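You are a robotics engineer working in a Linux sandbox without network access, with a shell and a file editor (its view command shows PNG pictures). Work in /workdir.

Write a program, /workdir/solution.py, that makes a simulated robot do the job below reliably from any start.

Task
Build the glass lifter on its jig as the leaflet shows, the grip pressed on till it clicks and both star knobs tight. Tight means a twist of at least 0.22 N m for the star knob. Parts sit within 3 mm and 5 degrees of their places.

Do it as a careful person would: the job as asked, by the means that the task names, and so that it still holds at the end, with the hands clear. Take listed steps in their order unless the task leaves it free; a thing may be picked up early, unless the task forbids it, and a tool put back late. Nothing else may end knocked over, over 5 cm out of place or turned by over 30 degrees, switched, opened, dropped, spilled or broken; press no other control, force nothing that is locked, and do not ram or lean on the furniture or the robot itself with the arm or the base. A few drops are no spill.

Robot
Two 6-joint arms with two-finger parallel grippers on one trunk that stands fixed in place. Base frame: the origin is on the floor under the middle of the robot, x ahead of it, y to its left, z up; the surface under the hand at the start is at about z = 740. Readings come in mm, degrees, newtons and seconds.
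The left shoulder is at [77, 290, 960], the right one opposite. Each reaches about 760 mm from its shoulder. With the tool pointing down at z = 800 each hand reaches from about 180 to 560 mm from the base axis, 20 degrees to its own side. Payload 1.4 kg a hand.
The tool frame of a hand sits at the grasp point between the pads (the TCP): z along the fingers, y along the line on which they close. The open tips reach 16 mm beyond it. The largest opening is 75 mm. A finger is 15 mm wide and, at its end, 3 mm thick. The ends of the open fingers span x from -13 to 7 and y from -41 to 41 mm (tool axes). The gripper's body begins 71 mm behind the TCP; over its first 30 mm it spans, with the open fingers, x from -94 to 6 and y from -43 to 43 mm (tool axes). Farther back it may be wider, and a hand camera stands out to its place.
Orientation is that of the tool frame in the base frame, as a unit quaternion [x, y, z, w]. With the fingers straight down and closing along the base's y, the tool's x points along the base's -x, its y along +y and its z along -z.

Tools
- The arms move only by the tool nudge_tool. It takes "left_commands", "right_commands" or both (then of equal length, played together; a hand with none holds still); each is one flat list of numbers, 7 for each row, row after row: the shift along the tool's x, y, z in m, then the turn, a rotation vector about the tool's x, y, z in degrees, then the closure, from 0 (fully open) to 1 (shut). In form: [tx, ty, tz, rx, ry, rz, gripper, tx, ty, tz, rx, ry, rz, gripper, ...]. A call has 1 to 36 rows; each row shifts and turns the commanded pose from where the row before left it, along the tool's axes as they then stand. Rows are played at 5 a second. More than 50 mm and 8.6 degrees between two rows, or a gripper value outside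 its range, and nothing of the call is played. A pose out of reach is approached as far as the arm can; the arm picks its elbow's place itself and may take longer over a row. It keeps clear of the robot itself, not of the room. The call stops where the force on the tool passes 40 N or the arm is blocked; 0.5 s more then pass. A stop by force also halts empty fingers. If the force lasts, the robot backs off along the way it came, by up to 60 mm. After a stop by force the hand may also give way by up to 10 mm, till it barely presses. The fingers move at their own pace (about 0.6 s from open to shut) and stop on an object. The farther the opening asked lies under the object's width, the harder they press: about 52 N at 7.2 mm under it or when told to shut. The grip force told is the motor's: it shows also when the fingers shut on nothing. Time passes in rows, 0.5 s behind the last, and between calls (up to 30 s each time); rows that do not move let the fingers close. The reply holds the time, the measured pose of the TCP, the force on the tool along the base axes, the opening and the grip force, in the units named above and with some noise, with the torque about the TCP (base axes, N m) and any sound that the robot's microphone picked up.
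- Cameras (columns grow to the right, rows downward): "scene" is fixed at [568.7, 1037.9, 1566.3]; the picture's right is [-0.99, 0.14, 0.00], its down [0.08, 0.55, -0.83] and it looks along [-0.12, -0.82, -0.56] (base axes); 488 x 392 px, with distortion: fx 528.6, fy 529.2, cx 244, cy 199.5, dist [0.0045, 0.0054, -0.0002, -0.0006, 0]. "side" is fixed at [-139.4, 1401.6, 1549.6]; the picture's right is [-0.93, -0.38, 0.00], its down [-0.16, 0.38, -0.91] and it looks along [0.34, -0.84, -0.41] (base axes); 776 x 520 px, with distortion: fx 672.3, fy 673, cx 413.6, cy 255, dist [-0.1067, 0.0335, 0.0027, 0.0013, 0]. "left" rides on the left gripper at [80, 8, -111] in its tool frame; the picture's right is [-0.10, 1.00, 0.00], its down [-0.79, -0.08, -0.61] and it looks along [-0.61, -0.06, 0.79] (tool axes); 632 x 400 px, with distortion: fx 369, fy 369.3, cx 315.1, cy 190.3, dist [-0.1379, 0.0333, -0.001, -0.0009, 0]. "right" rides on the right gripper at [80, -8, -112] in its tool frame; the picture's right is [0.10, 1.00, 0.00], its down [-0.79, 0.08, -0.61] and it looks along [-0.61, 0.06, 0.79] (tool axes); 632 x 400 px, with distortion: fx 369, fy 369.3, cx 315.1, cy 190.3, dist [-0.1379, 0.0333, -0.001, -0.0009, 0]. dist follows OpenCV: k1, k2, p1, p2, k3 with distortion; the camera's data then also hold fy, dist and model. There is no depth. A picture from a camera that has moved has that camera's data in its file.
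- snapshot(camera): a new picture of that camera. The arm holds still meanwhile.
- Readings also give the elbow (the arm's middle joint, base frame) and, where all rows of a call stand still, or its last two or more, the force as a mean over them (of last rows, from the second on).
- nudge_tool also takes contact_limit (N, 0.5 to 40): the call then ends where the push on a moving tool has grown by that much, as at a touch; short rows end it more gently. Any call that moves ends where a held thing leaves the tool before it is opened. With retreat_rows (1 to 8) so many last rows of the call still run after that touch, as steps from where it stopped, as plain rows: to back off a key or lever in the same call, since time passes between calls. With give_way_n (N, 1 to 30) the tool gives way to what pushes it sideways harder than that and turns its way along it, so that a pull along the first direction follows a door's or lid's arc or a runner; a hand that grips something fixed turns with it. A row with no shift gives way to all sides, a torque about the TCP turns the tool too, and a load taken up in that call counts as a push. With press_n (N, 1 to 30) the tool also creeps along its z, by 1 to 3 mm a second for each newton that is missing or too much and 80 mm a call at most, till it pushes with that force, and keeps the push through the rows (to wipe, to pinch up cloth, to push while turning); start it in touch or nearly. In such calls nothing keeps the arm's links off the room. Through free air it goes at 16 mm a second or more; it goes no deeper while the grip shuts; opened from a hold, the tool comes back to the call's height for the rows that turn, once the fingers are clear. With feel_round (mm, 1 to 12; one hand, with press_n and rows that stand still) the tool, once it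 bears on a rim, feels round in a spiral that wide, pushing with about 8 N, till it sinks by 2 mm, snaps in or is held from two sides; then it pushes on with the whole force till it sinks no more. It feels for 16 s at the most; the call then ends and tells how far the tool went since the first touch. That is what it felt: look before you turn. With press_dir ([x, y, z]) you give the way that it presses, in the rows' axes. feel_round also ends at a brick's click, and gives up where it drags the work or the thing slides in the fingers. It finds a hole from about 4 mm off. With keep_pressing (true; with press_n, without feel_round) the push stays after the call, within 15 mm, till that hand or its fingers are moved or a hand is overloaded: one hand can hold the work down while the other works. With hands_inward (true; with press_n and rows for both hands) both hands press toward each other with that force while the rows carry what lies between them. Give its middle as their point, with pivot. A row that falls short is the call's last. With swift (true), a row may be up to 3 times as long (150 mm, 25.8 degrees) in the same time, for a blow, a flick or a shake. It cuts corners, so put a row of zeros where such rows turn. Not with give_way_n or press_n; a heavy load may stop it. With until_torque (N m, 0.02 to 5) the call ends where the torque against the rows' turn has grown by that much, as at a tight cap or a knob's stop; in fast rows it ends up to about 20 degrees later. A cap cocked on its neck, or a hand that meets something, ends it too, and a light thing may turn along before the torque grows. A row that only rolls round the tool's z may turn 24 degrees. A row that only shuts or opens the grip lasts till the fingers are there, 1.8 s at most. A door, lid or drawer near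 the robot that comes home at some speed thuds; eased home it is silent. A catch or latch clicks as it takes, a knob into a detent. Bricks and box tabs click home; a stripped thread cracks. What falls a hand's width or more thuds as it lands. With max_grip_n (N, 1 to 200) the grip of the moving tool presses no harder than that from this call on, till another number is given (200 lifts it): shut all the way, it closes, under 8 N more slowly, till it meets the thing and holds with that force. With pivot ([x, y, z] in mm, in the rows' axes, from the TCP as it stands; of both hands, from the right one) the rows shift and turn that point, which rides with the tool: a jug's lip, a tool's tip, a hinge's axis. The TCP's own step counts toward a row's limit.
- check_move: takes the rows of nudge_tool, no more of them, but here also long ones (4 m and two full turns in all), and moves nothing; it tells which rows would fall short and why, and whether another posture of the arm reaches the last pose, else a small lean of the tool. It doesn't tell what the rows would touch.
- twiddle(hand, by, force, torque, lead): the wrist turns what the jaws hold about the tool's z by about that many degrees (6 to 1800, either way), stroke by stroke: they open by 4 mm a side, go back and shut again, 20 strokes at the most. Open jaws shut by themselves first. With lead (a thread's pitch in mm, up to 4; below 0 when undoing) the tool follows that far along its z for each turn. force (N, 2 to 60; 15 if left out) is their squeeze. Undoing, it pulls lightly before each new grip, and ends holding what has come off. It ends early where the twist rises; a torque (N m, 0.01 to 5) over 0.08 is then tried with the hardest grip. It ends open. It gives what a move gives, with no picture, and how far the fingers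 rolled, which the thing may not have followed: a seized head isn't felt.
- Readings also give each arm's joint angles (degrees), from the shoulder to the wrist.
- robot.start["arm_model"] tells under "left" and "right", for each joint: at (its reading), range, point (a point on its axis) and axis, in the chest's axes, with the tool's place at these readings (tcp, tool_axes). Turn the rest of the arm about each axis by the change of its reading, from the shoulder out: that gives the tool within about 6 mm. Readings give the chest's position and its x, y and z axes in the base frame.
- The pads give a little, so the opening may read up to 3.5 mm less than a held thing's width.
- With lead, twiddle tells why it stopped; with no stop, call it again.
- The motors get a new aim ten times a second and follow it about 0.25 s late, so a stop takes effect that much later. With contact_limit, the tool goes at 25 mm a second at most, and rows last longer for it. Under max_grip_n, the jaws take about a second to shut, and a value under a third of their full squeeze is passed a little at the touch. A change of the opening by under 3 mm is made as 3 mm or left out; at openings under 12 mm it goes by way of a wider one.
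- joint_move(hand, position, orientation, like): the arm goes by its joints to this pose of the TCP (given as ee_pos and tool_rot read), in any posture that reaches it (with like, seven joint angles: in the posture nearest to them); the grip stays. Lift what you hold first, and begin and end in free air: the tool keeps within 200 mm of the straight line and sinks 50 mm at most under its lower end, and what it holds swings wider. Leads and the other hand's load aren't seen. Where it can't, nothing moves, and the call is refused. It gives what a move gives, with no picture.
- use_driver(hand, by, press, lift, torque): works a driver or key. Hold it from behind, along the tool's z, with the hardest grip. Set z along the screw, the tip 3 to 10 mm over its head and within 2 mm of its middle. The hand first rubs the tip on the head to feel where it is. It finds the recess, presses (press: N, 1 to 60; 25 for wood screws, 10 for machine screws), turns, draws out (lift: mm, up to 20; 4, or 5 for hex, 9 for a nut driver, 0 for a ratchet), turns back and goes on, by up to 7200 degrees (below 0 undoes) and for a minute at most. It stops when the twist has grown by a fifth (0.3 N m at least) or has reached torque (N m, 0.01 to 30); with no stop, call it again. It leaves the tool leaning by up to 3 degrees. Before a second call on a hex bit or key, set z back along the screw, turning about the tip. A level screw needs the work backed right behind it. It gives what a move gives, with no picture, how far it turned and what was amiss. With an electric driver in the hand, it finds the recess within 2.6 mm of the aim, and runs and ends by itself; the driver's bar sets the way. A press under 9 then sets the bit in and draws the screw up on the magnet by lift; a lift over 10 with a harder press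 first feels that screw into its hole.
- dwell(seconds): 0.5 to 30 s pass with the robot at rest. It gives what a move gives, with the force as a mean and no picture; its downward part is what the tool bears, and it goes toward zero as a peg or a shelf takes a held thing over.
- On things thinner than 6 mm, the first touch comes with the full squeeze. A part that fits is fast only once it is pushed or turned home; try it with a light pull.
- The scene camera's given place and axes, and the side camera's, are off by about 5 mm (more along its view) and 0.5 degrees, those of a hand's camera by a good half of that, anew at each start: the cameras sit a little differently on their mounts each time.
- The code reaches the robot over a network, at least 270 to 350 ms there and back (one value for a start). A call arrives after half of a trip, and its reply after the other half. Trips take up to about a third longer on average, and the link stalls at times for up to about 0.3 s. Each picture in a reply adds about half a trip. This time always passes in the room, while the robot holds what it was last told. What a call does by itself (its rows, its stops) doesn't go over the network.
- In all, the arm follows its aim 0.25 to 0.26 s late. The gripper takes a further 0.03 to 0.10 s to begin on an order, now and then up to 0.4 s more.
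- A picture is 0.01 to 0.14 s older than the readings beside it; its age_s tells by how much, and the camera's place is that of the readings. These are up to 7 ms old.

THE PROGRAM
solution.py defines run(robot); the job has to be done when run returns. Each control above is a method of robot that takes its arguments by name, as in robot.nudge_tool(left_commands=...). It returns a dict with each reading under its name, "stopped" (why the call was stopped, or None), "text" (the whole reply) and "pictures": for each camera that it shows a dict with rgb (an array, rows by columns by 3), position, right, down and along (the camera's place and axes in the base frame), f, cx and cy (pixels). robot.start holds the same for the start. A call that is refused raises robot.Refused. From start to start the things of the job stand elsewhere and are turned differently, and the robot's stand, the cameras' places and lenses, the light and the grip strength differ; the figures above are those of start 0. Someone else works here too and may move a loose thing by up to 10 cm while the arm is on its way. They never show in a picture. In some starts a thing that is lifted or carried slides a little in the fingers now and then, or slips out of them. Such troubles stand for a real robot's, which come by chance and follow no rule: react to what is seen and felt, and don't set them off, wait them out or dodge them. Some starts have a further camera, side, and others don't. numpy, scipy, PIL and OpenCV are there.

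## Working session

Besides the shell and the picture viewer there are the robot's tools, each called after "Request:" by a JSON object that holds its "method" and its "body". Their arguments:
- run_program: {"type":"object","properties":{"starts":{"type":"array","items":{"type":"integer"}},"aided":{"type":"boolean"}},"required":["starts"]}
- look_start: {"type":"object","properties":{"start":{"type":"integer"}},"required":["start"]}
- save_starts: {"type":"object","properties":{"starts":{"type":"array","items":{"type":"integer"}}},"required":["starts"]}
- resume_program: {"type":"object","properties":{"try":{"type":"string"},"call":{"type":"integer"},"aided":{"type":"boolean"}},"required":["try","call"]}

Start 0 reads:
time: 0.0
left_ee_pos: [306.6, 128.4, 988.4]
left_tool_rot: [0.008, 1.0, -0.011, 0.001]
left_force: [1.3, -0.5, 0.7]
left_ft_torque: [0.01, 0.03, 0.0]
left_width: 75.0
left_grip_force: 0.2
left_joint angles: [30.1, 13.7, 0.0, 87.3, 78.2, 88.9, 29.3]
left_elbow: [131.0, 258.0, 1216.1]
right_ee_pos: [269.7, -447.6, 954.8]
right_tool_rot: [0.005, 1.0, 0.007, -0.016]
right_force: [0.1, -0.1, 0.5]
right_ft_torque: [-0.01, 0.02, 0.0]
right_width: 75.0
right_grip_force: 0.2
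right_joint angles: [-30.2, 6.7, 0.0, 103.5, 71.7, 90.2, -29.6]
right_elbow: [103.9, -326.1, 1222.1]
chest position: [-0.0, 0.1, 960.1]
chest axes: [[1.0, 0.0, 0.0], [0.0, 1.0, 0.0], [0.0, 0.0, 1.0]]
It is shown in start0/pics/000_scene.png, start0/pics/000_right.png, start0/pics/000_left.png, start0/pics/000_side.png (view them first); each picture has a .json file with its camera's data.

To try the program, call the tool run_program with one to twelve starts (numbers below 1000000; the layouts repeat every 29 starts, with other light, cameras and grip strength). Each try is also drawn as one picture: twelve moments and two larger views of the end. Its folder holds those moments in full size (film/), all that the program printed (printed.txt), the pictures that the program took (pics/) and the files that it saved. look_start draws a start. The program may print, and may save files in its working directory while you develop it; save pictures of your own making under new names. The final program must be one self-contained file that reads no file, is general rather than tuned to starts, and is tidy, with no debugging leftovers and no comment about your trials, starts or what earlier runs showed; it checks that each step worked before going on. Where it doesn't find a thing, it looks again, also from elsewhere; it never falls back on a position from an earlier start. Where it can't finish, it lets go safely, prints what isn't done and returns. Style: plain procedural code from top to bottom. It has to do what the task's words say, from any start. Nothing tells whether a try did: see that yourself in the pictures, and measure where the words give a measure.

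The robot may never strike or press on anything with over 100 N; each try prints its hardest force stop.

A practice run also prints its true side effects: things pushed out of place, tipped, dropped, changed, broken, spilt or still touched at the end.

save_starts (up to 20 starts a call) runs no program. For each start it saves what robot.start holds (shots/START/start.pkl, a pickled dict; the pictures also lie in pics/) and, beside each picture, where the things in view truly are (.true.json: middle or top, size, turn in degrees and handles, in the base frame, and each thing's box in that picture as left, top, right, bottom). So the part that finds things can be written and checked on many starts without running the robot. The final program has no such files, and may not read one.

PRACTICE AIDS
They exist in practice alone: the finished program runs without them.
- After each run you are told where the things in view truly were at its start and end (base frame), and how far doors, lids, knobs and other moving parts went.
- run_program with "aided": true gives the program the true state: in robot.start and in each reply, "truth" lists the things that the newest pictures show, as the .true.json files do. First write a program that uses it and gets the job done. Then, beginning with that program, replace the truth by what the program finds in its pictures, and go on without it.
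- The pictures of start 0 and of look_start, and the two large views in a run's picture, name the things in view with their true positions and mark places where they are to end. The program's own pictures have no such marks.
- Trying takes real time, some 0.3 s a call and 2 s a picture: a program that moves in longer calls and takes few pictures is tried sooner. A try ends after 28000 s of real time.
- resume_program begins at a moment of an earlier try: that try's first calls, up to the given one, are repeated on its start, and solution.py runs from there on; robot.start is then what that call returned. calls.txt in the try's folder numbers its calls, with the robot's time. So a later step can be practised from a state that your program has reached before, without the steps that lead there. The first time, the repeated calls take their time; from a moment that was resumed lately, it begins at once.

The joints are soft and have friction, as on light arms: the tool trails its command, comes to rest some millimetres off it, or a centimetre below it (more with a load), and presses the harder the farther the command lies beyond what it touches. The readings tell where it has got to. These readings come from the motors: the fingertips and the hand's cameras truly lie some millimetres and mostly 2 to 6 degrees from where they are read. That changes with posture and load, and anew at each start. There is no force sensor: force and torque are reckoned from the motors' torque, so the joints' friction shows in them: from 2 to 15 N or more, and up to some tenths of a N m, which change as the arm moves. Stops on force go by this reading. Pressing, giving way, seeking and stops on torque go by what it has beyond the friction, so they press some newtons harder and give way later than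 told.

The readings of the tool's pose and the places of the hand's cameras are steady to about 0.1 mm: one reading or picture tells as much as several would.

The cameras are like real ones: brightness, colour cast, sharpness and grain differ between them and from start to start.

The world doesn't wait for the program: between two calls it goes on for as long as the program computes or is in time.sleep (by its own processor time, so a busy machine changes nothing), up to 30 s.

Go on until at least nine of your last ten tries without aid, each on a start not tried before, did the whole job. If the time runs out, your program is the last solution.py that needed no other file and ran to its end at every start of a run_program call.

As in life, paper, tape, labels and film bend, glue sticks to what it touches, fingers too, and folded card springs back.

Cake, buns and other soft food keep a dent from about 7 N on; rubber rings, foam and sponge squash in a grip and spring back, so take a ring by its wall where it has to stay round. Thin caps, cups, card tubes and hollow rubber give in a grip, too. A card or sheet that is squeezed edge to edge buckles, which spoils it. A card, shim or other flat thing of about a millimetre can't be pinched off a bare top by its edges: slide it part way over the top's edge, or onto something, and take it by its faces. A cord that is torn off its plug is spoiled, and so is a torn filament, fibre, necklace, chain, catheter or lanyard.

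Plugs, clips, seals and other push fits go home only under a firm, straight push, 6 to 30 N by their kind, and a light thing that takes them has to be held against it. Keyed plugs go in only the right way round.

```bash
cd /workdir; ls -laR . | head -50; cat start0/pics/*.json | head -150; nproc; free -g; python3 -V
```

```text
.:
total 16
drwxr-xr-x  4 agent agent 4096 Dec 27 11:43 .
drwxr-xr-x 22 root  root  4096 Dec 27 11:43 ..
drwxr-xr-x  2 agent agent 4096 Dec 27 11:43 pics
drwxr-xr-x  3 agent agent 4096 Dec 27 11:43 start0

./pics:
total 8
drwxr-xr-x 2 agent agent 4096 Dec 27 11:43 .
drwxr-xr-x 4 agent agent 4096 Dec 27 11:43 ..

./start0:
total 12
drwxr-xr-x 3 agent agent 4096 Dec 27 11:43 .
drwxr-xr-x 4 agent agent 4096 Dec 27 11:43 ..
drwxr-xr-x 2 agent agent 4096 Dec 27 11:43 pics

./start0/pics:
total 1608
drwxr-xr-x 2 agent agent   4096 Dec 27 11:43 .
drwxr-xr-x 3 agent agent   4096 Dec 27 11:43 ..
-rw-r--r-- 1 agent agent    277 Jan  1  1970 000_left.json
-rw-r--r-- 1 agent agent 391564 Jan  1  1970 000_left.png
-rw-r--r-- 1 agent agent    274 Jan  1  1970 000_right.json
-rw-r--r-- 1 agent agent 331151 Jan  1  1970 000_right.png
-rw-r--r-- 1 agent agent    276 Jan  1  1970 000_scene.json
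-rw-r--r-- 1 agent agent 277684 Jan  1  1970 000_scene.png
-rw-r--r-- 1 agent agent    276 Jan  1  1970 000_side.json
-rw-r--r-- 1 agent agent 617186 Jan  1  1970 000_side.png
{"position": [226.1, 139.6, 1099.7], "right": [0.1137, 0.9933, -0.0226], "down": [0.7848, -0.0758, 0.6152], "along": [0.6093, -0.0876, -0.7881], "f": 369.0, "cx": 315.1, "cy": 190.3, "fy": 369.3, "dist": [-0.1379, 0.0333, -0.001, -0.0009, 0], "model": "radial", "age_s": 0.019}{"position": [192.5, -457.1, 1068.6], "right": [-0.0857, 0.9962, 0.0175], "down": [0.8065, 0.059, 0.5883], "along": [0.585, 0.0646, -0.8084], "f": 369.0, "cx": 315.1, "cy": 190.3, "fy": 369.3, "dist": [-0.1379, 0.0333, -0.001, -0.0009, 0], "model": "radial", "age_s": 0.019}{"position": [568.7, 1037.9, 1566.3], "right": [-0.9901, 0.1406, 0.0], "down": [0.0783, 0.5517, -0.8303], "along": [-0.1167, -0.8221, -0.5573], "f": 528.6, "cx": 244.0, "cy": 199.5, "fy": 529.2, "dist": [0.0045, 0.0054, -0.0002, -0.0006, 0], "model": "radial", "age_s": 0.024}{"position": [-139.4, 1401.6, 1549.6], "right": [-0.9261, -0.3773, 0.0], "down": [-0.1554, 0.3815, -0.9112], "along": [0.3438, -0.8439, -0.4119], "f": 672.3, "cx": 413.6, "cy": 255.0, "fy": 673.0, "dist": [-0.1067, 0.0335, 0.0027, 0.0013, 0], "model": "radial", "age_s": 0.03}2
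               total        used        free      shared  buff/cache   available
Mem:               3           0           3           0           0           3
Swap:              0           0           0
Python 3.13.15
```

View /workdir/start0/pics/000_scene.png

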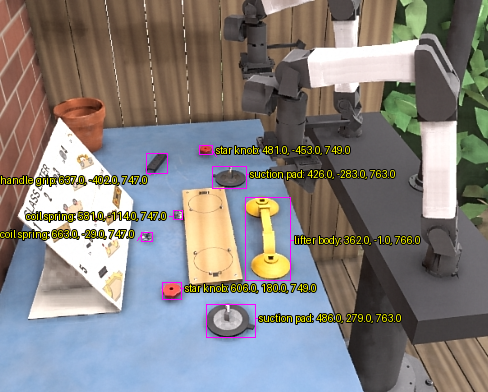

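View /workdir/start0/pics/000_right.png

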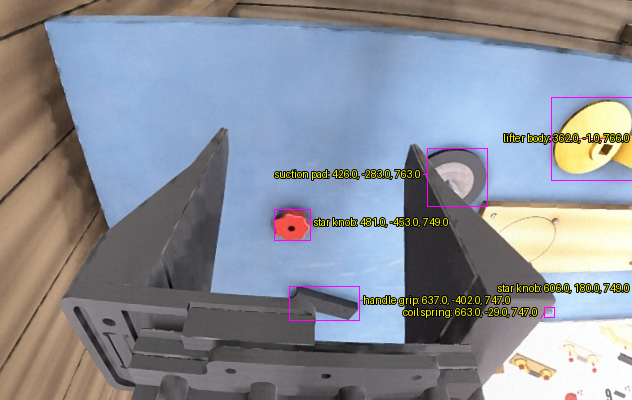

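View /workdir/start0/pics/000_left.png

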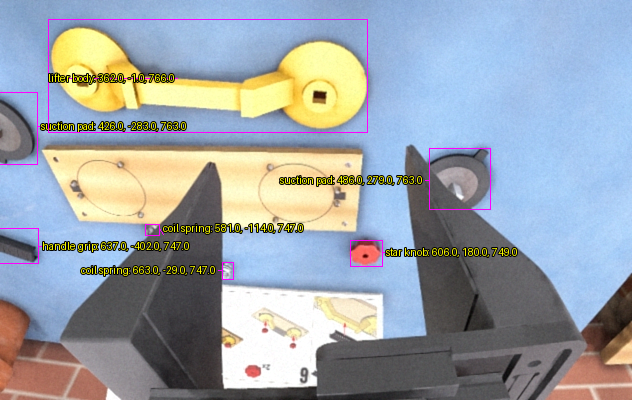

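View /workdir/start0/pics/000_side.png

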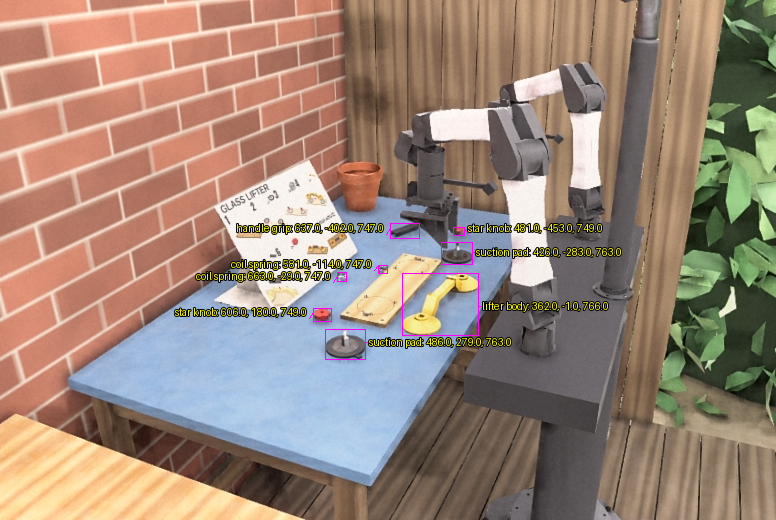

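Request:
{"method": "save_starts", "body": {"starts": [0,1,2,3,4,5,6,7,8,9,10,11,12,13,14,15,16,17,18,19]}}

```text
shots/0: start.pkl, pics/000_scene.true.json, pics/000_right.true.json, pics/000_left.true.json, pics/000_side.true.json
shots/1: start.pkl, pics/000_scene.true.json, pics/000_right.true.json, pics/000_left.true.json, pics/000_side.true.json
shots/2: start.pkl, pics/000_scene.true.json, pics/000_right.true.json, pics/000_left.true.json, pics/000_side.true.json
shots/3: start.pkl, pics/000_scene.true.json, pics/000_right.true.json, pics/000_left.true.json, pics/000_side.true.json
shots/4: start.pkl, pics/000_scene.true.json, pics/000_right.true.json, pics/000_left.true.json, pics/000_side.true.json
shots/5: start.pkl, pics/000_scene.true.json, pics/000_right.true.json, pics/000_left.true.json, pics/000_side.true.json
shots/6: start.pkl, pics/000_scene.true.json, pics/000_right.true.json, pics/000_left.true.json, pics/000_side.true.json
shots/7: start.pkl, pics/000_scene.true.json, pics/000_right.true.json, pics/000_left.true.json, pics/000_side.true.json
shots/8: start.pkl, pics/000_scene.true.json, pics/000_right.true.json, pics/000_left.true.json, pics/000_side.true.json
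shots/9: start.pkl, pics/000_scene.true.json, pics/000_right.true.json, pics/000_left.true.json, pics/000_side.true.json
shots/10: start.pkl, pics/000_scene.true.json, pics/000_right.true.json, pics/000_left.true.json, pics/000_side.true.json
shots/11: start.pkl, pics/000_scene.true.json, pics/000_right.true.json, pics/000_left.true.json, pics/000_side.true.json
shots/12: start.pkl, pics/000_scene.true.json, pics/000_right.true.json, pics/000_left.true.json, pics/000_side.true.json
shots/13: start.pkl, pics/000_scene.true.json, pics/000_right.true.json, pics/000_left.true.json, pics/000_side.true.json
shots/14: start.pkl, pics/000_scene.true.json, pics/000_right.true.json, pics/000_left.true.json, pics/000_side.true.json
shots/15: start.pkl, pics/000_scene.true.json, pics/000_right.true.json, pics/000_left.true.json, pics/000_side.true.json
shots/16: start.pkl, pics/000_scene.true.json, pics/000_right.true.json, pics/000_left.true.json, pics/000_side.true.json
shots/17: start.pkl, pics/000_scene.true.json, pics/000_right.true.json, pics/000_left.true.json, pics/000_side.true.json
shots/18: start.pkl, pics/000_scene.true.json, pics/000_right.true.json, pics/000_left.true.json, pics/000_side.true.json
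shots/19: start.pkl, pics/000_scene.true.json, pics/000_right.true.json, pics/000_left.true.json, pics/000_side.true.json
```

```bash
cd /workdir; ls shots/0/pics; for c in scene left; do python3 -m json.tool shots/0/pics/000_$c.true.json --compact; done; python3 -c "
import pickle,numpy as np
s=pickle.load(open('shots/0/start.pkl','rb'))
for k,v in s.items():
    if k=='pictures':
        for c,p in v.items(): print(c,{a:(b if a!='rgb' else b.shape) for a,b in p.items()})
    else: print(k,repr(v))
"; pip list 2>/dev/null
```

```text
000_left.json
000_left.png
000_left.true.json
000_right.json
000_right.png
000_right.true.json
000_scene.json
000_scene.png
000_scene.true.json
000_side.json
000_side.png
000_side.true.json
{"time_s":0.0,"things":[{"name":"suction pad","centre":[486.0,279.0,763.0],"size":[103.0,90.0,47.0],"yaw":152.0,"tilt":0,"foot_top_z":[740.0,787.0],"box":[206,304,255,337]},{"name":"coil spring","centre":[663.0,-29.0,747.0],"size":[25.0,25.0,14.0],"yaw":39.0,"tilt":0,"foot_top_z":[740.0,754.0],"box":[141,232,152,241]},{"name":"suction pad","centre":[426.0,-283.0,763.0],"size":[103.0,90.0,47.0],"yaw":-28.0,"tilt":0,"foot_top_z":[740.0,787.0],"box":[212,166,246,188]},{"name":"coil spring","centre":[581.0,-114.0,747.0],"size":[25.0,25.0,14.0],"yaw":134.0,"tilt":0,"foot_top_z":[740.0,754.0],"box":[173,210,182,219]},{"name":"lifter body","centre":[362.0,-1.0,766.0],"size":[332.0,92.0,52.0],"yaw":-95.0,"tilt":0,"foot_top_z":[740.0,792.0],"box":[245,197,290,280]},{"name":"handle grip","centre":[637.0,-402.0,747.0],"size":[99.0,29.0,14.0],"yaw":67.0,"tilt":0,"foot_top_z":[740.0,754.0],"box":[146,153,167,173]},{"name":"star knob","centre":[606.0,180.0,749.0],"size":[42.0,41.0,18.0],"yaw":-167.0,"tilt":0,"foot_top_z":[740.0,758.0],"box":[162,282,181,299]},{"name":"star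 knob","centre":[481.0,-453.0,749.0],"size":[42.0,41.0,18.0],"yaw":27.0,"tilt":0,"foot_top_z":[740.0,758.0],"box":[199,145,212,154]}]}
{"time_s":0.0,"things":[{"name":"suction pad","centre":[486.0,279.0,763.0],"size":[103.0,90.0,47.0],"yaw":152.0,"tilt":0,"foot_top_z":[740.0,787.0],"box":[429,148,490,209]},{"name":"coil spring","centre":[663.0,-29.0,747.0],"size":[25.0,25.0,14.0],"yaw":39.0,"tilt":0,"foot_top_z":[740.0,754.0],"box":[222,262,233,279]},{"name":"suction pad","centre":[426.0,-283.0,763.0],"size":[103.0,90.0,47.0],"yaw":-28.0,"tilt":0,"foot_top_z":[740.0,787.0],"box":[-32,92,37,164]},{"name":"coil spring","centre":[581.0,-114.0,747.0],"size":[25.0,25.0,14.0],"yaw":134.0,"tilt":0,"foot_top_z":[740.0,754.0],"box":[145,224,159,235]},{"name":"lifter body","centre":[362.0,-1.0,766.0],"size":[332.0,92.0,52.0],"yaw":-95.0,"tilt":0,"foot_top_z":[740.0,792.0],"box":[48,19,367,132]},{"name":"handle grip","centre":[637.0,-402.0,747.0],"size":[99.0,29.0,14.0],"yaw":67.0,"tilt":0,"foot_top_z":[740.0,754.0],"box":[-27,228,38,263]},{"name":"star knob","centre":[606.0,180.0,749.0],"size":[42.0,41.0,18.0],"yaw":-167.0,"tilt":0,"foot_top_z":[740.0,758.0],"box":[350,240,382,266]},{"name":"star knob","centre":[481.0,-453.0,749.0],"size":[42.0,41.0,18.0],"yaw":27.0,"tilt":0,"foot_top_z":[740.0,758.0]}]}
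stopped None
text 'time: 0.0\nleft_ee_pos: [306.6, 128.4, 988.4]\nleft_tool_rot: [0.008, 1.0, -0.011, 0.001]\nleft_force: [1.3, -0.5, 0.7]\nleft_ft_torque: [0.01, 0.03, 0.0]\nleft_width: 75.0\nleft_grip_force: 0.2\nleft_joint angles: [30.1, 13.7, 0.0, 87.3, 78.2, 88.9, 29.3]\nleft_elbow: [131.0, 258.0, 1216.1]\nright_ee_pos: [269.7, -447.6, 954.8]\nright_tool_rot: [0.005, 1.0, 0.007, -0.016]\nright_force: [0.1, -0.1, 0.5]\nright_ft_torque: [-0.01, 0.02, 0.0]\nright_width: 75.0\nright_grip_force: 0.2\nright_joint angles: [-30.2, 6.7, 0.0, 103.5, 71.7, 90.2, -29.6]\nright_elbow: [103.9, -326.1, 1222.1]\nchest position: [-0.0, 0.1, 960.1]\nchest axes: [[1.0, 0.0, 0.0], [0.0, 1.0, 0.0], [0.0, 0.0, 1.0]]'
time 0.0
left_ee_pos [306.6, 128.4, 988.4]
left_tool_rot [0.008, 1.0, -0.011, 0.001]
left_force [1.3, -0.5, 0.7]
left_ft_torque [0.01, 0.03, 0.0]
left_width 75.0
left_grip_force 0.2
left_joint angles [30.1, 13.7, 0.0, 87.3, 78.2, 88.9, 29.3]
left_elbow [131.0, 258.0, 1216.1]
right_ee_pos [269.7, -447.6, 954.8]
right_tool_rot [0.005, 1.0, 0.007, -0.016]
right_force [0.1, -0.1, 0.5]
right_ft_torque [-0.01, 0.02, 0.0]
right_width 75.0
right_grip_force 0.2
right_joint angles [-30.2, 6.7, 0.0, 103.5, 71.7, 90.2, -29.6]
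right_elbow [103.9, -326.1, 1222.1]
chest position [-0.0, 0.1, 960.1]
chest axes [[1.0, 0.0, 0.0], [0.0, 1.0, 0.0], [0.0, 0.0, 1.0]]
scene {'position': array([ 568.7, 1037.9, 1566.3]), 'right': array([-0.9901,  0.1406,  0.    ]), 'down': array([ 0.0783,  0.5517, -0.8303]), 'along': array([-0.1167, -0.8221, -0.5573]), 'f': 528.6, 'cx': 244.0, 'cy': 199.5, 'fy': 529.2, 'dist': array([ 0.0045,  0.0054, -0.0002, -0.0006,  0.    ]), 'model': 'radial', 'age_s': 0.024, 'rgb': (392, 488, 3)}
right {'position': array([ 192.5, -457.1, 1068.6]), 'right': array([-0.0857,  0.9962,  0.0175]), 'down': array([0.8065, 0.059 , 0.5883]), 'along': array([ 0.585 ,  0.0646, -0.8084]), 'f': 369.0, 'cx': 315.1, 'cy': 190.3, 'fy': 369.3, 'dist': array([-0.1379,  0.0333, -0.001 , -0.0009,  0.    ]), 'model': 'radial', 'age_s': 0.019, 'rgb': (400, 632, 3)}
left {'position': array([ 226.1,  139.6, 1099.7]), 'right': array([ 0.1137,  0.9933, -0.0226]), 'down': array([ 0.7848, -0.0758,  0.6152]), 'along': array([ 0.6093, -0.0876, -0.7881]), 'f': 369.0, 'cx': 315.1, 'cy': 190.3, 'fy': 369.3, 'dist': array([-0.1379,  0.0333, -0.001 , -0.0009,  0.    ]), 'model': 'radial', 'age_s': 0.019, 'rgb': (400, 632, 3)}
side {'position': array([-139.4, 1401.6, 1549.6]), 'right': array([-0.9261, -0.3773,  0.    ]), 'down': array([-0.1554,  0.3815, -0.9112]), 'along': array([ 0.3438, -0.8439, -0.4119]), 'f': 672.3, 'cx': 413.6, 'cy': 255.0, 'fy': 673.0, 'dist': array([-0.1067,  0.0335,  0.0027,  0.0013,  0.    ]), 'model': 'radial', 'age_s': 0.03, 'rgb': (520, 776, 3)}
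arm_model {'left': {'at': [30.13, 13.73, 0.0, 87.28, 78.21, 88.89, 29.26], 'range': [[-148.0, 173.0], [-88.0, 118.0], [0.0, 0.0], [2.0, 175.0], [-88.0, 88.0], [2.0, 178.0], [-118.0, 118.0]], 'point': [[60.0, 300.0, -40.9], [77.3, 289.9, 0.0], [77.3, 289.9, 0.0], [131.5, 258.5, 256.5], [349.4, 132.0, 268.5], [384.4, 111.7, 195.1], [350.4, 130.7, 159.3]], 'axis': [[0.0, 0.0, -1.0], [0.502, 0.8649, 0.0], [0.0, 0.0, 0.0], [0.502, 0.8649, 0.0], [0.502, 0.8649, 0.0], [0.8648, -0.502, 0.0136], [-0.0021, 0.0235, 0.9997]], 'slides': [False, False, False, False, False, False, False], 'tcp': [306.6, 128.3, 28.2], 'tool_axes': [[-0.9999, 0.0153, -0.0024], [0.0153, 0.9996, -0.0235], [0.0021, -0.0235, -0.9997]]}, 'right': {'at': [-30.17, 6.73, 0.0, 103.54, 71.66, 90.15, -29.56], 'range': [[-148.0, 173.0], [-88.0, 118.0], [0.0, 0.0], [2.0, 175.0], [-88.0, 88.0], [2.0, 178.0], [-118.0, 118.0]], 'point': [[60.0, -300.0, -40.9], [77.3, -310.0, 0.0], [77.3, -310.0, 0.0], [104.1, -325.6, 262.2], [320.7, -451.5, 233.6], [352.7, -470.2, 158.3], [317.5, -449.8, 124.3]], 'axis': [[0.0, 0.0, 1.0], [0.5026, 0.8645, 0.0], [0.0, 0.0, 0.0], [0.5026, 0.8645, 0.0], [0.5026, 0.8645, 0.0], [-0.864, 0.5023, 0.0337], [-0.0305, 0.0147, -0.9994]], 'slides': [False, False, False, False, False, False, False], 'tcp': [269.5, -447.4, -5.3], 'tool_axes': [[-0.9995, 0.0105, 0.0306], [0.0109, 0.9998, 0.0143], [-0.0305, 0.0147, -0.9994]]}}
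```

```bash
cd /workdir; python3 -c "
import json,glob
for s in range(20):
    seen={}
    for f in glob.glob(f'shots/{s}/pics/*.true.json'):
        for t in json.load(open(f))['things']:
            seen[(t['name'],tuple(t['centre']))]=t
    print(s)
    for k in sorted(seen): t=seen[k]; print('   ',t['name'],t['centre'],t['size'],t['yaw'],t['tilt'],t['foot_top_z'], {a:b for a,b in t.items() if a not in ('name','centre','size','yaw','tilt','foot_top_z','box')})
"
python3 -c "
import pickle,numpy as np,cv2
for s in range(20):
    d=pickle.load(open(f'/workdir/shots/{s}/start.pkl','rb'))
    print(s,d['left_ee_pos'],d['right_ee_pos'],{c:(p['rgb'].shape[:2],np.round(p['position']).tolist(),p['f']) for c,p in d['pictures'].items() if c!='right'})
"
```

```text
0
    coil spring [581.0, -114.0, 747.0] [25.0, 25.0, 14.0] 134.0 0 [740.0, 754.0] {}
    coil spring [663.0, -29.0, 747.0] [25.0, 25.0, 14.0] 39.0 0 [740.0, 754.0] {}
    handle grip [637.0, -402.0, 747.0] [99.0, 29.0, 14.0] 67.0 0 [740.0, 754.0] {}
    lifter body [362.0, -1.0, 766.0] [332.0, 92.0, 52.0] -95.0 0 [740.0, 792.0] {}
    star knob [481.0, -453.0, 749.0] [42.0, 41.0, 18.0] 27.0 0 [740.0, 758.0] {}
    star knob [606.0, 180.0, 749.0] [42.0, 41.0, 18.0] -167.0 0 [740.0, 758.0] {}
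    suction pad [426.0, -283.0, 763.0] [103.0, 90.0, 47.0] -28.0 0 [740.0, 787.0] {}
    suction pad [486.0, 279.0, 763.0] [103.0, 90.0, 47.0] 152.0 0 [740.0, 787.0] {}
1
    coil spring [212.0, 264.0, 747.0] [25.0, 25.0, 14.0] -41.0 0 [740.0, 754.0] {}
    coil spring [272.0, -393.0, 747.0] [25.0, 25.0, 14.0] 162.0 0 [740.0, 754.0] {}
    handle grip [516.0, -210.0, 747.0] [99.0, 29.0, 14.0] 118.0 0 [740.0, 754.0] {}
    leaflet [690.0, 65.0, 873.0] [420.0, 193.0, 265.0] -94.0 0 [740.0, 1005.0] {}
    lifter body [263.0, 14.0, 766.0] [332.0, 92.0, 52.0] -99.0 0 [740.0, 792.0] {}
    star knob [370.0, -429.0, 749.0] [42.0, 41.0, 18.0] 107.0 0 [740.0, 758.0] {}
    star knob [531.0, 153.0, 749.0] [42.0, 41.0, 18.0] -173.0 0 [740.0, 758.0] {}
    suction pad [288.0, -269.0, 763.0] [103.0, 90.0, 47.0] 2.0 0 [740.0, 787.0] {}
    suction pad [370.0, 319.0, 763.0] [103.0, 90.0, 47.0] 58.0 0 [740.0, 787.0] {}
2
    coil spring [504.0, -427.0, 747.0] [25.0, 25.0, 14.0] -16.0 0 [740.0, 754.0] {}
    coil spring [508.0, -67.0, 747.0] [25.0, 25.0, 14.0] 102.0 0 [740.0, 754.0] {}
    handle grip [429.0, -647.0, 747.0] [99.0, 29.0, 14.0] 2.0 0 [740.0, 754.0] {}
    leaflet [691.0, -219.0, 873.0] [420.0, 193.0, 265.0] -92.0 0 [740.0, 1005.0] {}
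    lifter body [252.0, -152.0, 766.0] [332.0, 92.0, 52.0] -85.0 0 [740.0, 792.0] {}
    star knob [443.0, 148.0, 749.0] [42.0, 41.0, 18.0] 62.0 0 [740.0, 758.0] {}
    star knob [513.0, -262.0, 749.0] [42.0, 41.0, 18.0] 72.0 0 [740.0, 758.0] {}
    suction pad [269.0, -454.0, 763.0] [103.0, 90.0, 47.0] -91.0 0 [740.0, 787.0] {}
    suction pad [283.0, 141.0, 763.0] [103.0, 90.0, 47.0] -110.0 0 [740.0, 787.0] {}
3
    coil spring [389.0, -360.0, 747.0] [25.0, 25.0, 14.0] -43.0 0 [740.0, 754.0] {}
    coil spring [682.0, 354.0, 747.0] [25.0, 25.0, 14.0] 147.0 0 [740.0, 754.0] {}
    handle grip [607.0, -237.0, 747.0] [99.0, 29.0, 14.0] -97.0 0 [740.0, 754.0] {}
    lifter body [346.0, 10.0, 766.0] [332.0, 92.0, 52.0] -87.0 0 [740.0, 792.0] {}
    star knob [528.0, -410.0, 749.0] [42.0, 41.0, 18.0] -164.0 0 [740.0, 758.0] {}
    star knob [591.0, 245.0, 749.0] [42.0, 41.0, 18.0] 105.0 0 [740.0, 758.0] {}
    suction pad [426.0, -229.0, 763.0] [103.0, 90.0, 47.0] -11.0 0 [740.0, 787.0] {}
    suction pad [502.0, 418.0, 763.0] [103.0, 90.0, 47.0] -76.0 0 [740.0, 787.0] {}
4
    coil spring [550.0, -147.0, 747.0] [25.0, 25.0, 14.0] 5.0 0 [740.0, 754.0] {}
    coil spring [597.0, 110.0, 747.0] [25.0, 25.0, 14.0] -178.0 0 [740.0, 754.0] {}
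    handle grip [435.0, -439.0, 747.0] [99.0, 29.0, 14.0] 6.0 0 [740.0, 754.0] {}
    lifter body [301.0, 1.0, 766.0] [332.0, 92.0, 52.0] -84.0 0 [740.0, 792.0] {}
    star knob [514.0, 320.0, 749.0] [42.0, 41.0, 18.0] -49.0 0 [740.0, 758.0] {}
    star knob [518.0, -318.0, 749.0] [42.0, 41.0, 18.0] -130.0 0 [740.0, 758.0] {}
    suction pad [323.0, 336.0, 763.0] [103.0, 90.0, 47.0] -139.0 0 [740.0, 787.0] {}
    suction pad [324.0, -245.0, 763.0] [103.0, 90.0, 47.0] -84.0 0 [740.0, 787.0] {}
5
    coil spring [480.0, -370.0, 747.0] [25.0, 25.0, 14.0] 65.0 0 [740.0, 754.0] {}
    coil spring [534.0, 307.0, 747.0] [25.0, 25.0, 14.0] -175.0 0 [740.0, 754.0] {}
    handle grip [387.0, -514.0, 747.0] [99.0, 29.0, 14.0] -125.0 0 [740.0, 754.0] {}
    lifter body [316.0, -105.0, 766.0] [332.0, 92.0, 52.0] -85.0 0 [740.0, 792.0] {}
    star knob [473.0, 188.0, 749.0] [42.0, 41.0, 18.0] 52.0 0 [740.0, 758.0] {}
    star knob [578.0, -356.0, 749.0] [42.0, 41.0, 18.0] 79.0 0 [740.0, 758.0] {}
    suction pad [283.0, -368.0, 763.0] [103.0, 90.0, 47.0] -22.0 0 [740.0, 787.0] {}
    suction pad [351.0, 194.0, 763.0] [103.0, 90.0, 47.0] 135.0 0 [740.0, 787.0] {}
6
    coil spring [263.0, 99.0, 747.0] [25.0, 25.0, 14.0] 37.0 0 [740.0, 754.0] {}
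    coil spring [539.0, -130.0, 747.0] [25.0, 25.0, 14.0] -93.0 0 [740.0, 754.0] {}
    handle grip [484.0, -583.0, 747.0] [99.0, 29.0, 14.0] 70.0 0 [740.0, 754.0] {}
    leaflet [718.0, -222.0, 873.0] [420.0, 193.0, 265.0] -99.0 0 [740.0, 1005.0] {}
    lifter body [312.0, -196.0, 766.0] [332.0, 92.0, 52.0] -96.0 0 [740.0, 792.0] {}
    star knob [455.0, -364.0, 749.0] [42.0, 41.0, 18.0] 92.0 0 [740.0, 758.0] {}
    star knob [481.0, 334.0, 749.0] [42.0, 41.0, 18.0] -171.0 0 [740.0, 758.0] {}
    suction pad [319.0, -504.0, 763.0] [103.0, 90.0, 47.0] 2.0 0 [740.0, 787.0] {}
    suction pad [566.0, 168.0, 763.0] [103.0, 90.0, 47.0] -37.0 0 [740.0, 787.0] {}
7
    coil spring [427.0, -219.0, 747.0] [25.0, 25.0, 14.0] 101.0 0 [740.0, 754.0] {}
    coil spring [665.0, 51.0, 747.0] [25.0, 25.0, 14.0] 130.0 0 [740.0, 754.0] {}
    handle grip [654.0, -378.0, 747.0] [99.0, 29.0, 14.0] -89.0 0 [740.0, 754.0] {}
    lifter body [401.0, -17.0, 766.0] [332.0, 92.0, 52.0] -89.0 0 [740.0, 792.0] {}
    star knob [362.0, -307.0, 749.0] [42.0, 41.0, 18.0] -65.0 0 [740.0, 758.0] {}
    star knob [568.0, 313.0, 749.0] [42.0, 41.0, 18.0] 83.0 0 [740.0, 758.0] {}
    suction pad [437.0, 325.0, 763.0] [103.0, 90.0, 47.0] 6.0 0 [740.0, 787.0] {}
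    suction pad [529.0, -378.0, 763.0] [103.0, 90.0, 47.0] 130.0 0 [740.0, 787.0] {}
8
    coil spring [479.0, -493.0, 747.0] [25.0, 25.0, 14.0] -25.0 0 [740.0, 754.0] {}
    coil spring [546.0, 285.0, 747.0] [25.0, 25.0, 14.0] -21.0 0 [740.0, 754.0] {}
    handle grip [491.0, -366.0, 747.0] [99.0, 29.0, 14.0] -72.0 0 [740.0, 754.0] {}
    leaflet [728.0, -70.0, 873.0] [420.0, 193.0, 265.0] -89.0 0 [740.0, 1005.0] {}
    lifter body [317.0, -43.0, 766.0] [332.0, 92.0, 52.0] -88.0 0 [740.0, 792.0] {}
    star knob [396.0, 166.0, 749.0] [42.0, 41.0, 18.0] 94.0 0 [740.0, 758.0] {}
    star knob [577.0, -262.0, 749.0] [42.0, 41.0, 18.0] 119.0 0 [740.0, 758.0] {}
    suction pad [316.0, 276.0, 763.0] [103.0, 90.0, 47.0] 47.0 0 [740.0, 787.0] {}
    suction pad [336.0, -334.0, 763.0] [103.0, 90.0, 47.0] 152.0 0 [740.0, 787.0] {}
9
    coil spring [389.0, 149.0, 747.0] [25.0, 25.0, 14.0] 81.0 0 [740.0, 754.0] {}
    coil spring [413.0, -381.0, 747.0] [25.0, 25.0, 14.0] -139.0 0 [740.0, 754.0] {}
    handle grip [473.0, -312.0, 747.0] [99.0, 29.0, 14.0] -100.0 0 [740.0, 754.0] {}
    leaflet [611.0, -128.0, 873.0] [420.0, 193.0, 265.0] -91.0 0 [740.0, 1005.0] {}
    lifter body [270.0, -148.0, 766.0] [332.0, 92.0, 52.0] -91.0 0 [740.0, 792.0] {}
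    star knob [338.0, 235.0, 749.0] [42.0, 41.0, 18.0] -109.0 0 [740.0, 758.0] {}
    star knob [506.0, -439.0, 749.0] [42.0, 41.0, 18.0] -92.0 0 [740.0, 758.0] {}
    suction pad [264.0, -448.0, 763.0] [103.0, 90.0, 47.0] -58.0 0 [740.0, 787.0] {}
    suction pad [558.0, 256.0, 763.0] [103.0, 90.0, 47.0] -26.0 0 [740.0, 787.0] {}
10
    coil spring [337.0, -282.0, 747.0] [25.0, 25.0, 14.0] -72.0 0 [740.0, 754.0] {}
    coil spring [566.0, 73.0, 747.0] [25.0, 25.0, 14.0] 112.0 0 [740.0, 754.0] {}
    handle grip [641.0, -349.0, 747.0] [99.0, 29.0, 14.0] -41.0 0 [740.0, 754.0] {}
    lifter body [310.0, -54.0, 766.0] [332.0, 92.0, 52.0] -95.0 0 [740.0, 792.0] {}
    star knob [434.0, -537.0, 749.0] [42.0, 41.0, 18.0] 147.0 0 [740.0, 758.0] {}
    star knob [456.0, 171.0, 749.0] [42.0, 41.0, 18.0] -86.0 0 [740.0, 758.0] {}
    suction pad [320.0, 242.0, 763.0] [103.0, 90.0, 47.0] -34.0 0 [740.0, 787.0] {}
    suction pad [325.0, -383.0, 763.0] [103.0, 90.0, 47.0] 154.0 0 [740.0, 787.0] {}
11
    coil spring [532.0, 191.0, 747.0] [25.0, 25.0, 14.0] -163.0 0 [740.0, 754.0] {}
    coil spring [659.0, -401.0, 747.0] [25.0, 25.0, 14.0] -169.0 0 [740.0, 754.0] {}
    handle grip [575.0, -348.0, 747.0] [99.0, 29.0, 14.0] -123.0 0 [740.0, 754.0] {}
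    lifter body [367.0, -80.0, 766.0] [332.0, 92.0, 52.0] -90.0 0 [740.0, 792.0] {}
    star knob [456.0, -427.0, 749.0] [42.0, 41.0, 18.0] -140.0 0 [740.0, 758.0] {}
    star knob [630.0, 322.0, 749.0] [42.0, 41.0, 18.0] -10.0 0 [740.0, 758.0] {}
    suction pad [321.0, -450.0, 763.0] [103.0, 90.0, 47.0] -142.0 0 [740.0, 787.0] {}
    suction pad [378.0, 249.0, 763.0] [103.0, 90.0, 47.0] 175.0 0 [740.0, 787.0] {}
12
    coil spring [402.0, -357.0, 747.0] [25.0, 25.0, 14.0] 7.0 0 [740.0, 754.0] {}
    coil spring [429.0, 193.0, 747.0] [25.0, 25.0, 14.0] -74.0 0 [740.0, 754.0] {}
    handle grip [540.0, -460.0, 747.0] [99.0, 29.0, 14.0] 9.0 0 [740.0, 754.0] {}
    leaflet [697.0, 23.0, 873.0] [420.0, 193.0, 265.0] -91.0 0 [740.0, 1005.0] {}
    lifter body [296.0, 8.0, 766.0] [332.0, 92.0, 52.0] 111.0 0 [740.0, 792.0] {}
    star knob [571.0, 358.0, 749.0] [42.0, 41.0, 18.0] 138.0 0 [740.0, 758.0] {}
    star knob [616.0, -234.0, 749.0] [42.0, 41.0, 18.0] -6.0 0 [740.0, 758.0] {}
    suction pad [295.0, -366.0, 763.0] [103.0, 90.0, 47.0] 178.0 0 [740.0, 787.0] {}
    suction pad [341.0, 263.0, 763.0] [103.0, 90.0, 47.0] -172.0 0 [740.0, 787.0] {}
13
    coil spring [526.0, -173.0, 747.0] [25.0, 25.0, 14.0] 126.0 0 [740.0, 754.0] {}
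    coil spring [551.0, 84.0, 747.0] [25.0, 25.0, 14.0] -63.0 0 [740.0, 754.0] {}
    handle grip [472.0, -438.0, 747.0] [99.0, 29.0, 14.0] 146.0 0 [740.0, 754.0] {}
    leaflet [702.0, -49.0, 873.0] [420.0, 193.0, 265.0] -94.0 0 [740.0, 1005.0] {}
    lifter body [261.0, -101.0, 766.0] [332.0, 92.0, 52.0] 96.0 0 [740.0, 792.0] {}
    star knob [414.0, -570.0, 749.0] [42.0, 41.0, 18.0] 79.0 0 [740.0, 758.0] {}
    star knob [497.0, -23.0, 749.0] [42.0, 41.0, 18.0] 170.0 0 [740.0, 758.0] {}
    suction pad [284.0, -413.0, 763.0] [103.0, 90.0, 47.0] -164.0 0 [740.0, 787.0] {}
    suction pad [322.0, 203.0, 763.0] [103.0, 90.0, 47.0] 62.0 0 [740.0, 787.0] {}
14
    coil spring [324.0, 110.0, 747.0] [25.0, 25.0, 14.0] 113.0 0 [740.0, 754.0] {}
    coil spring [589.0, -376.0, 747.0] [25.0, 25.0, 14.0] -100.0 0 [740.0, 754.0] {}
    handle grip [687.0, -516.0, 747.0] [99.0, 29.0, 14.0] 127.0 0 [740.0, 754.0] {}
    lifter body [367.0, -98.0, 766.0] [332.0, 92.0, 52.0] -95.0 0 [740.0, 792.0] {}
    star knob [509.0, -480.0, 749.0] [42.0, 41.0, 18.0] 96.0 0 [740.0, 758.0] {}
    star knob [670.0, 296.0, 749.0] [42.0, 41.0, 18.0] -125.0 0 [740.0, 758.0] {}
    suction pad [366.0, -343.0, 763.0] [103.0, 90.0, 47.0] -100.0 0 [740.0, 787.0] {}
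    suction pad [433.0, 220.0, 763.0] [103.0, 90.0, 47.0] 138.0 0 [740.0, 787.0] {}
15
    coil spring [568.0, -50.0, 747.0] [25.0, 25.0, 14.0] 178.0 0 [740.0, 754.0] {}
    coil spring [584.0, -314.0, 747.0] [25.0, 25.0, 14.0] -116.0 0 [740.0, 754.0] {}
    handle grip [459.0, -402.0, 747.0] [99.0, 29.0, 14.0] 96.0 0 [740.0, 754.0] {}
    lifter body [312.0, -85.0, 766.0] [332.0, 92.0, 52.0] -85.0 0 [740.0, 792.0] {}
    star knob [371.0, -389.0, 749.0] [42.0, 41.0, 18.0] 86.0 0 [740.0, 758.0] {}
    star knob [564.0, 245.0, 749.0] [42.0, 41.0, 18.0] -93.0 0 [740.0, 758.0] {}
    suction pad [335.0, -498.0, 763.0] [103.0, 90.0, 47.0] -102.0 0 [740.0, 787.0] {}
    suction pad [372.0, 185.0, 763.0] [103.0, 90.0, 47.0] 174.0 0 [740.0, 787.0] {}
16
    coil spring [352.0, -458.0, 747.0] [25.0, 25.0, 14.0] 18.0 0 [740.0, 754.0] {}
    coil spring [495.0, 193.0, 747.0] [25.0, 25.0, 14.0] 9.0 0 [740.0, 754.0] {}
    handle grip [771.0, -378.0, 747.0] [99.0, 29.0, 14.0] 27.0 0 [740.0, 754.0] {}
    lifter body [350.0, -121.0, 766.0] [332.0, 92.0, 52.0] -92.0 0 [740.0, 792.0] {}
    star knob [647.0, 263.0, 749.0] [42.0, 41.0, 18.0] 79.0 0 [740.0, 758.0] {}
    star knob [676.0, -484.0, 749.0] [42.0, 41.0, 18.0] -123.0 0 [740.0, 758.0] {}
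    suction pad [417.0, 344.0, 763.0] [103.0, 90.0, 47.0] 179.0 0 [740.0, 787.0] {}
    suction pad [429.0, -367.0, 763.0] [103.0, 90.0, 47.0] 90.0 0 [740.0, 787.0] {}
17
    coil spring [441.0, -218.0, 747.0] [25.0, 25.0, 14.0] -41.0 0 [740.0, 754.0] {}
    coil spring [618.0, 278.0, 747.0] [25.0, 25.0, 14.0] -170.0 0 [740.0, 754.0] {}
    handle grip [654.0, -359.0, 747.0] [99.0, 29.0, 14.0] -76.0 0 [740.0, 754.0] {}
    lifter body [354.0, 30.0, 766.0] [332.0, 92.0, 52.0] -82.0 0 [740.0, 792.0] {}
    star knob [536.0, -245.0, 749.0] [42.0, 41.0, 18.0] -44.0 0 [740.0, 758.0] {}
    star knob [691.0, 310.0, 749.0] [42.0, 41.0, 18.0] -149.0 0 [740.0, 758.0] {}
    suction pad [380.0, 363.0, 763.0] [103.0, 90.0, 47.0] 79.0 0 [740.0, 787.0] {}
    suction pad [462.0, -421.0, 763.0] [103.0, 90.0, 47.0] 40.0 0 [740.0, 787.0] {}
18
    coil spring [609.0, -183.0, 747.0] [25.0, 25.0, 14.0] 169.0 0 [740.0, 754.0] {}
    coil spring [623.0, 201.0, 747.0] [25.0, 25.0, 14.0] 59.0 0 [740.0, 754.0] {}
    handle grip [703.0, -460.0, 747.0] [99.0, 29.0, 14.0] 57.0 0 [740.0, 754.0] {}
    lifter body [364.0, -146.0, 766.0] [332.0, 92.0, 52.0] -96.0 0 [740.0, 792.0] {}
    star knob [479.0, 328.0, 749.0] [42.0, 41.0, 18.0] 145.0 0 [740.0, 758.0] {}
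    star knob [543.0, -498.0, 749.0] [42.0, 41.0, 18.0] 18.0 0 [740.0, 758.0] {}
    suction pad [379.0, -426.0, 763.0] [103.0, 90.0, 47.0] -137.0 0 [740.0, 787.0] {}
    suction pad [407.0, 160.0, 763.0] [103.0, 90.0, 47.0] -129.0 0 [740.0, 787.0] {}
19
    coil spring [359.0, -399.0, 747.0] [25.0, 25.0, 14.0] -9.0 0 [740.0, 754.0] {}
    coil spring [556.0, 159.0, 747.0] [25.0, 25.0, 14.0] -68.0 0 [740.0, 754.0] {}
    handle grip [448.0, -509.0, 747.0] [99.0, 29.0, 14.0] -61.0 0 [740.0, 754.0] {}
    lifter body [387.0, -62.0, 766.0] [332.0, 92.0, 52.0] -88.0 0 [740.0, 792.0] {}
    star knob [601.0, 291.0, 749.0] [42.0, 41.0, 18.0] 163.0 0 [740.0, 758.0] {}
    star knob [657.0, -129.0, 749.0] [42.0, 41.0, 18.0] 16.0 0 [740.0, 758.0] {}
    suction pad [454.0, 238.0, 763.0] [103.0, 90.0, 47.0] 11.0 0 [740.0, 787.0] {}
    suction pad [500.0, -378.0, 763.0] [103.0, 90.0, 47.0] -92.0 0 [740.0, 787.0] {}
0 [306.6, 128.4, 988.4] [269.7, -447.6, 954.8] {'scene': ((392, 488), [569.0, 1038.0, 1566.0], 528.6), 'left': ((400, 632), [226.0, 140.0, 1100.0], 369.0), 'side': ((520, 776), [-139.0, 1402.0, 1550.0], 672.3)}
1 [337.4, 209.9, 957.0] [251.4, -100.8, 1017.8] {'scene': ((392, 488), [750.0, 354.0, 1612.0], 375.8), 'left': ((400, 632), [255.0, 219.0, 1068.0], 369.0), 'side': ((520, 776), [279.0, 849.0, 1128.0], 672.3)}
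2 [274.3, 19.8, 990.8] [283.7, -274.3, 981.3] {'scene': ((392, 488), [664.0, 481.0, 1430.0], 404.4), 'left': ((400, 632), [191.0, 30.0, 1101.0], 369.0), 'side': ((520, 776), [-145.0, 941.0, 1257.0], 672.3)}
3 [341.9, 203.8, 957.6] [260.2, -70.9, 986.5] {'scene': ((392, 488), [772.0, -470.0, 1654.0], 361.1), 'left': ((400, 632), [260.0, 213.0, 1068.0], 369.0), 'side': ((520, 776), [221.0, 947.0, 1088.0], 672.3)}
4 [366.5, 243.6, 958.0] [287.3, -419.2, 952.8] {'scene': ((392, 488), [592.0, 665.0, 1494.0], 400.8), 'left': ((400, 632), [284.0, 253.0, 1068.0], 369.0), 'side': ((520, 776), [-614.0, 1776.0, 1692.0], 672.3)}
5 [270.0, 52.1, 958.7] [288.5, -167.9, 1018.9] {'scene': ((392, 488), [574.0, 634.0, 1456.0], 415.3), 'left': ((400, 632), [188.0, 61.0, 1069.0], 369.0), 'side': ((520, 776), [71.0, 1090.0, 1336.0], 672.3)}
6 [281.1, 426.6, 955.4] [357.3, -242.8, 957.6] {'scene': ((392, 488), [409.0, 554.0, 1711.0], 429.0), 'left': ((400, 632), [204.0, 434.0, 1070.0], 369.0), 'side': ((520, 776), [-413.0, -710.0, 1238.0], 612.9)}
7 [300.2, 145.6, 1005.0] [270.7, -448.5, 977.4] {'scene': ((392, 488), [699.0, 926.0, 1725.0], 528.6), 'left': ((400, 632), [221.0, 158.0, 1117.0], 369.0), 'side': ((520, 776), [-10.0, 1134.0, 1198.0], 672.3)}
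8 [321.7, 104.8, 957.7] [351.8, -182.7, 957.7] {'scene': ((392, 488), [-288.0, 524.0, 1854.0], 528.6), 'left': ((400, 632), [239.0, 112.0, 1068.0], 369.0), 'side': ((520, 776), [42.0, 1143.0, 1129.0], 672.3)}
9 [321.2, 87.9, 959.2] [289.9, -164.8, 1022.1] {'scene': ((392, 488), [755.0, -446.0, 1652.0], 355.5), 'left': ((400, 632), [240.0, 98.0, 1070.0], 369.0), 'side': ((520, 776), [-371.0, 1337.0, 1423.0], 672.3)}
10 [307.3, 133.4, 979.8] [307.7, -130.7, 984.6] {'scene': ((392, 488), [640.0, 569.0, 1557.0], 453.6), 'left': ((400, 632), [226.0, 143.0, 1090.0], 369.0), 'side': ((520, 776), [-64.0, 1025.0, 1414.0], 672.3)}
11 [309.2, 123.1, 958.6] [300.5, -144.4, 992.2] {'scene': ((392, 488), [-109.0, -698.0, 1968.0], 497.1), 'left': ((400, 632), [228.0, 135.0, 1069.0], 369.0), 'side': ((520, 776), [4.0, 768.0, 1132.0], 672.3)}
12 [305.9, 127.7, 1008.6] [346.5, -494.9, 957.4] {'scene': ((392, 488), [571.0, 730.0, 1451.0], 362.8), 'left': ((400, 632), [225.0, 139.0, 1120.0], 369.0), 'side': ((520, 776), [-293.0, 1064.0, 1230.0], 672.3)}
13 [274.6, 29.6, 958.4] [328.7, -280.9, 957.6] {'scene': ((392, 488), [645.0, 420.0, 1560.0], 528.6), 'left': ((400, 632), [191.0, 39.0, 1068.0], 369.0), 'side': ((520, 776), [254.0, 745.0, 1094.0], 654.6)}
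14 [261.3, 75.7, 1018.9] [258.9, -468.9, 955.1] {'scene': ((392, 488), [78.0, 894.0, 1766.0], 528.6), 'left': ((400, 632), [181.0, 88.0, 1131.0], 369.0), 'side': ((520, 776), [113.0, 1481.0, 1594.0], 672.3)}
15 [270.5, 52.6, 958.2] [298.1, -149.7, 982.5] {'scene': ((392, 488), [607.0, 500.0, 1536.0], 339.7), 'left': ((400, 632), [188.0, 62.0, 1068.0], 369.0), 'side': ((520, 776), [280.0, 1072.0, 1283.0], 672.3)}
16 [255.8, 92.3, 1024.0] [260.9, -460.0, 980.5] {'scene': ((392, 488), [-18.0, 979.0, 2231.0], 528.6), 'left': ((400, 632), [174.0, 105.0, 1135.0], 369.0), 'side': ((520, 776), [169.0, 858.0, 1137.0], 670.0)}
17 [293.2, 159.1, 1017.8] [281.2, -439.3, 954.3] {'scene': ((392, 488), [737.0, 682.0, 1438.0], 360.7), 'left': ((400, 632), [212.0, 170.0, 1129.0], 369.0), 'side': ((520, 776), [-49.0, 1096.0, 1342.0], 672.3)}
18 [320.8, 107.6, 956.9] [246.5, -479.3, 987.3] {'scene': ((392, 488), [664.0, 666.0, 1545.0], 398.4), 'left': ((400, 632), [239.0, 115.0, 1067.0], 369.0), 'side': ((520, 776), [-3.0, 52.0, 2197.0], 672.3)}
19 [347.2, 195.8, 959.4] [355.6, -171.8, 958.3] {'scene': ((392, 488), [642.0, 655.0, 1400.0], 376.1), 'left': ((400, 632), [265.0, 204.0, 1070.0], 369.0), 'side': ((520, 776), [53.0, 1037.0, 1312.0], 672.3)}
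```

```bash
cd /workdir; mkdir -p tmp; python3 -c "
import pickle,numpy as np,cv2
ims=[]
for s in range(12):
    d=pickle.load(open(f'/workdir/shots/{s}/start.pkl','rb'))
    im=cv2.resize(d['pictures']['scene']['rgb'][:,:,::-1],(488,392))
    cv2.putText(im,str(s),(5,25),0,1,(0,255,255),2)
    ims.append(im)
cv2.imwrite('tmp/m.png',np.vstack([np.hstack(ims[i*4:i*4+4]) for i in range(3)]))
"
```

```text
(no output)
```

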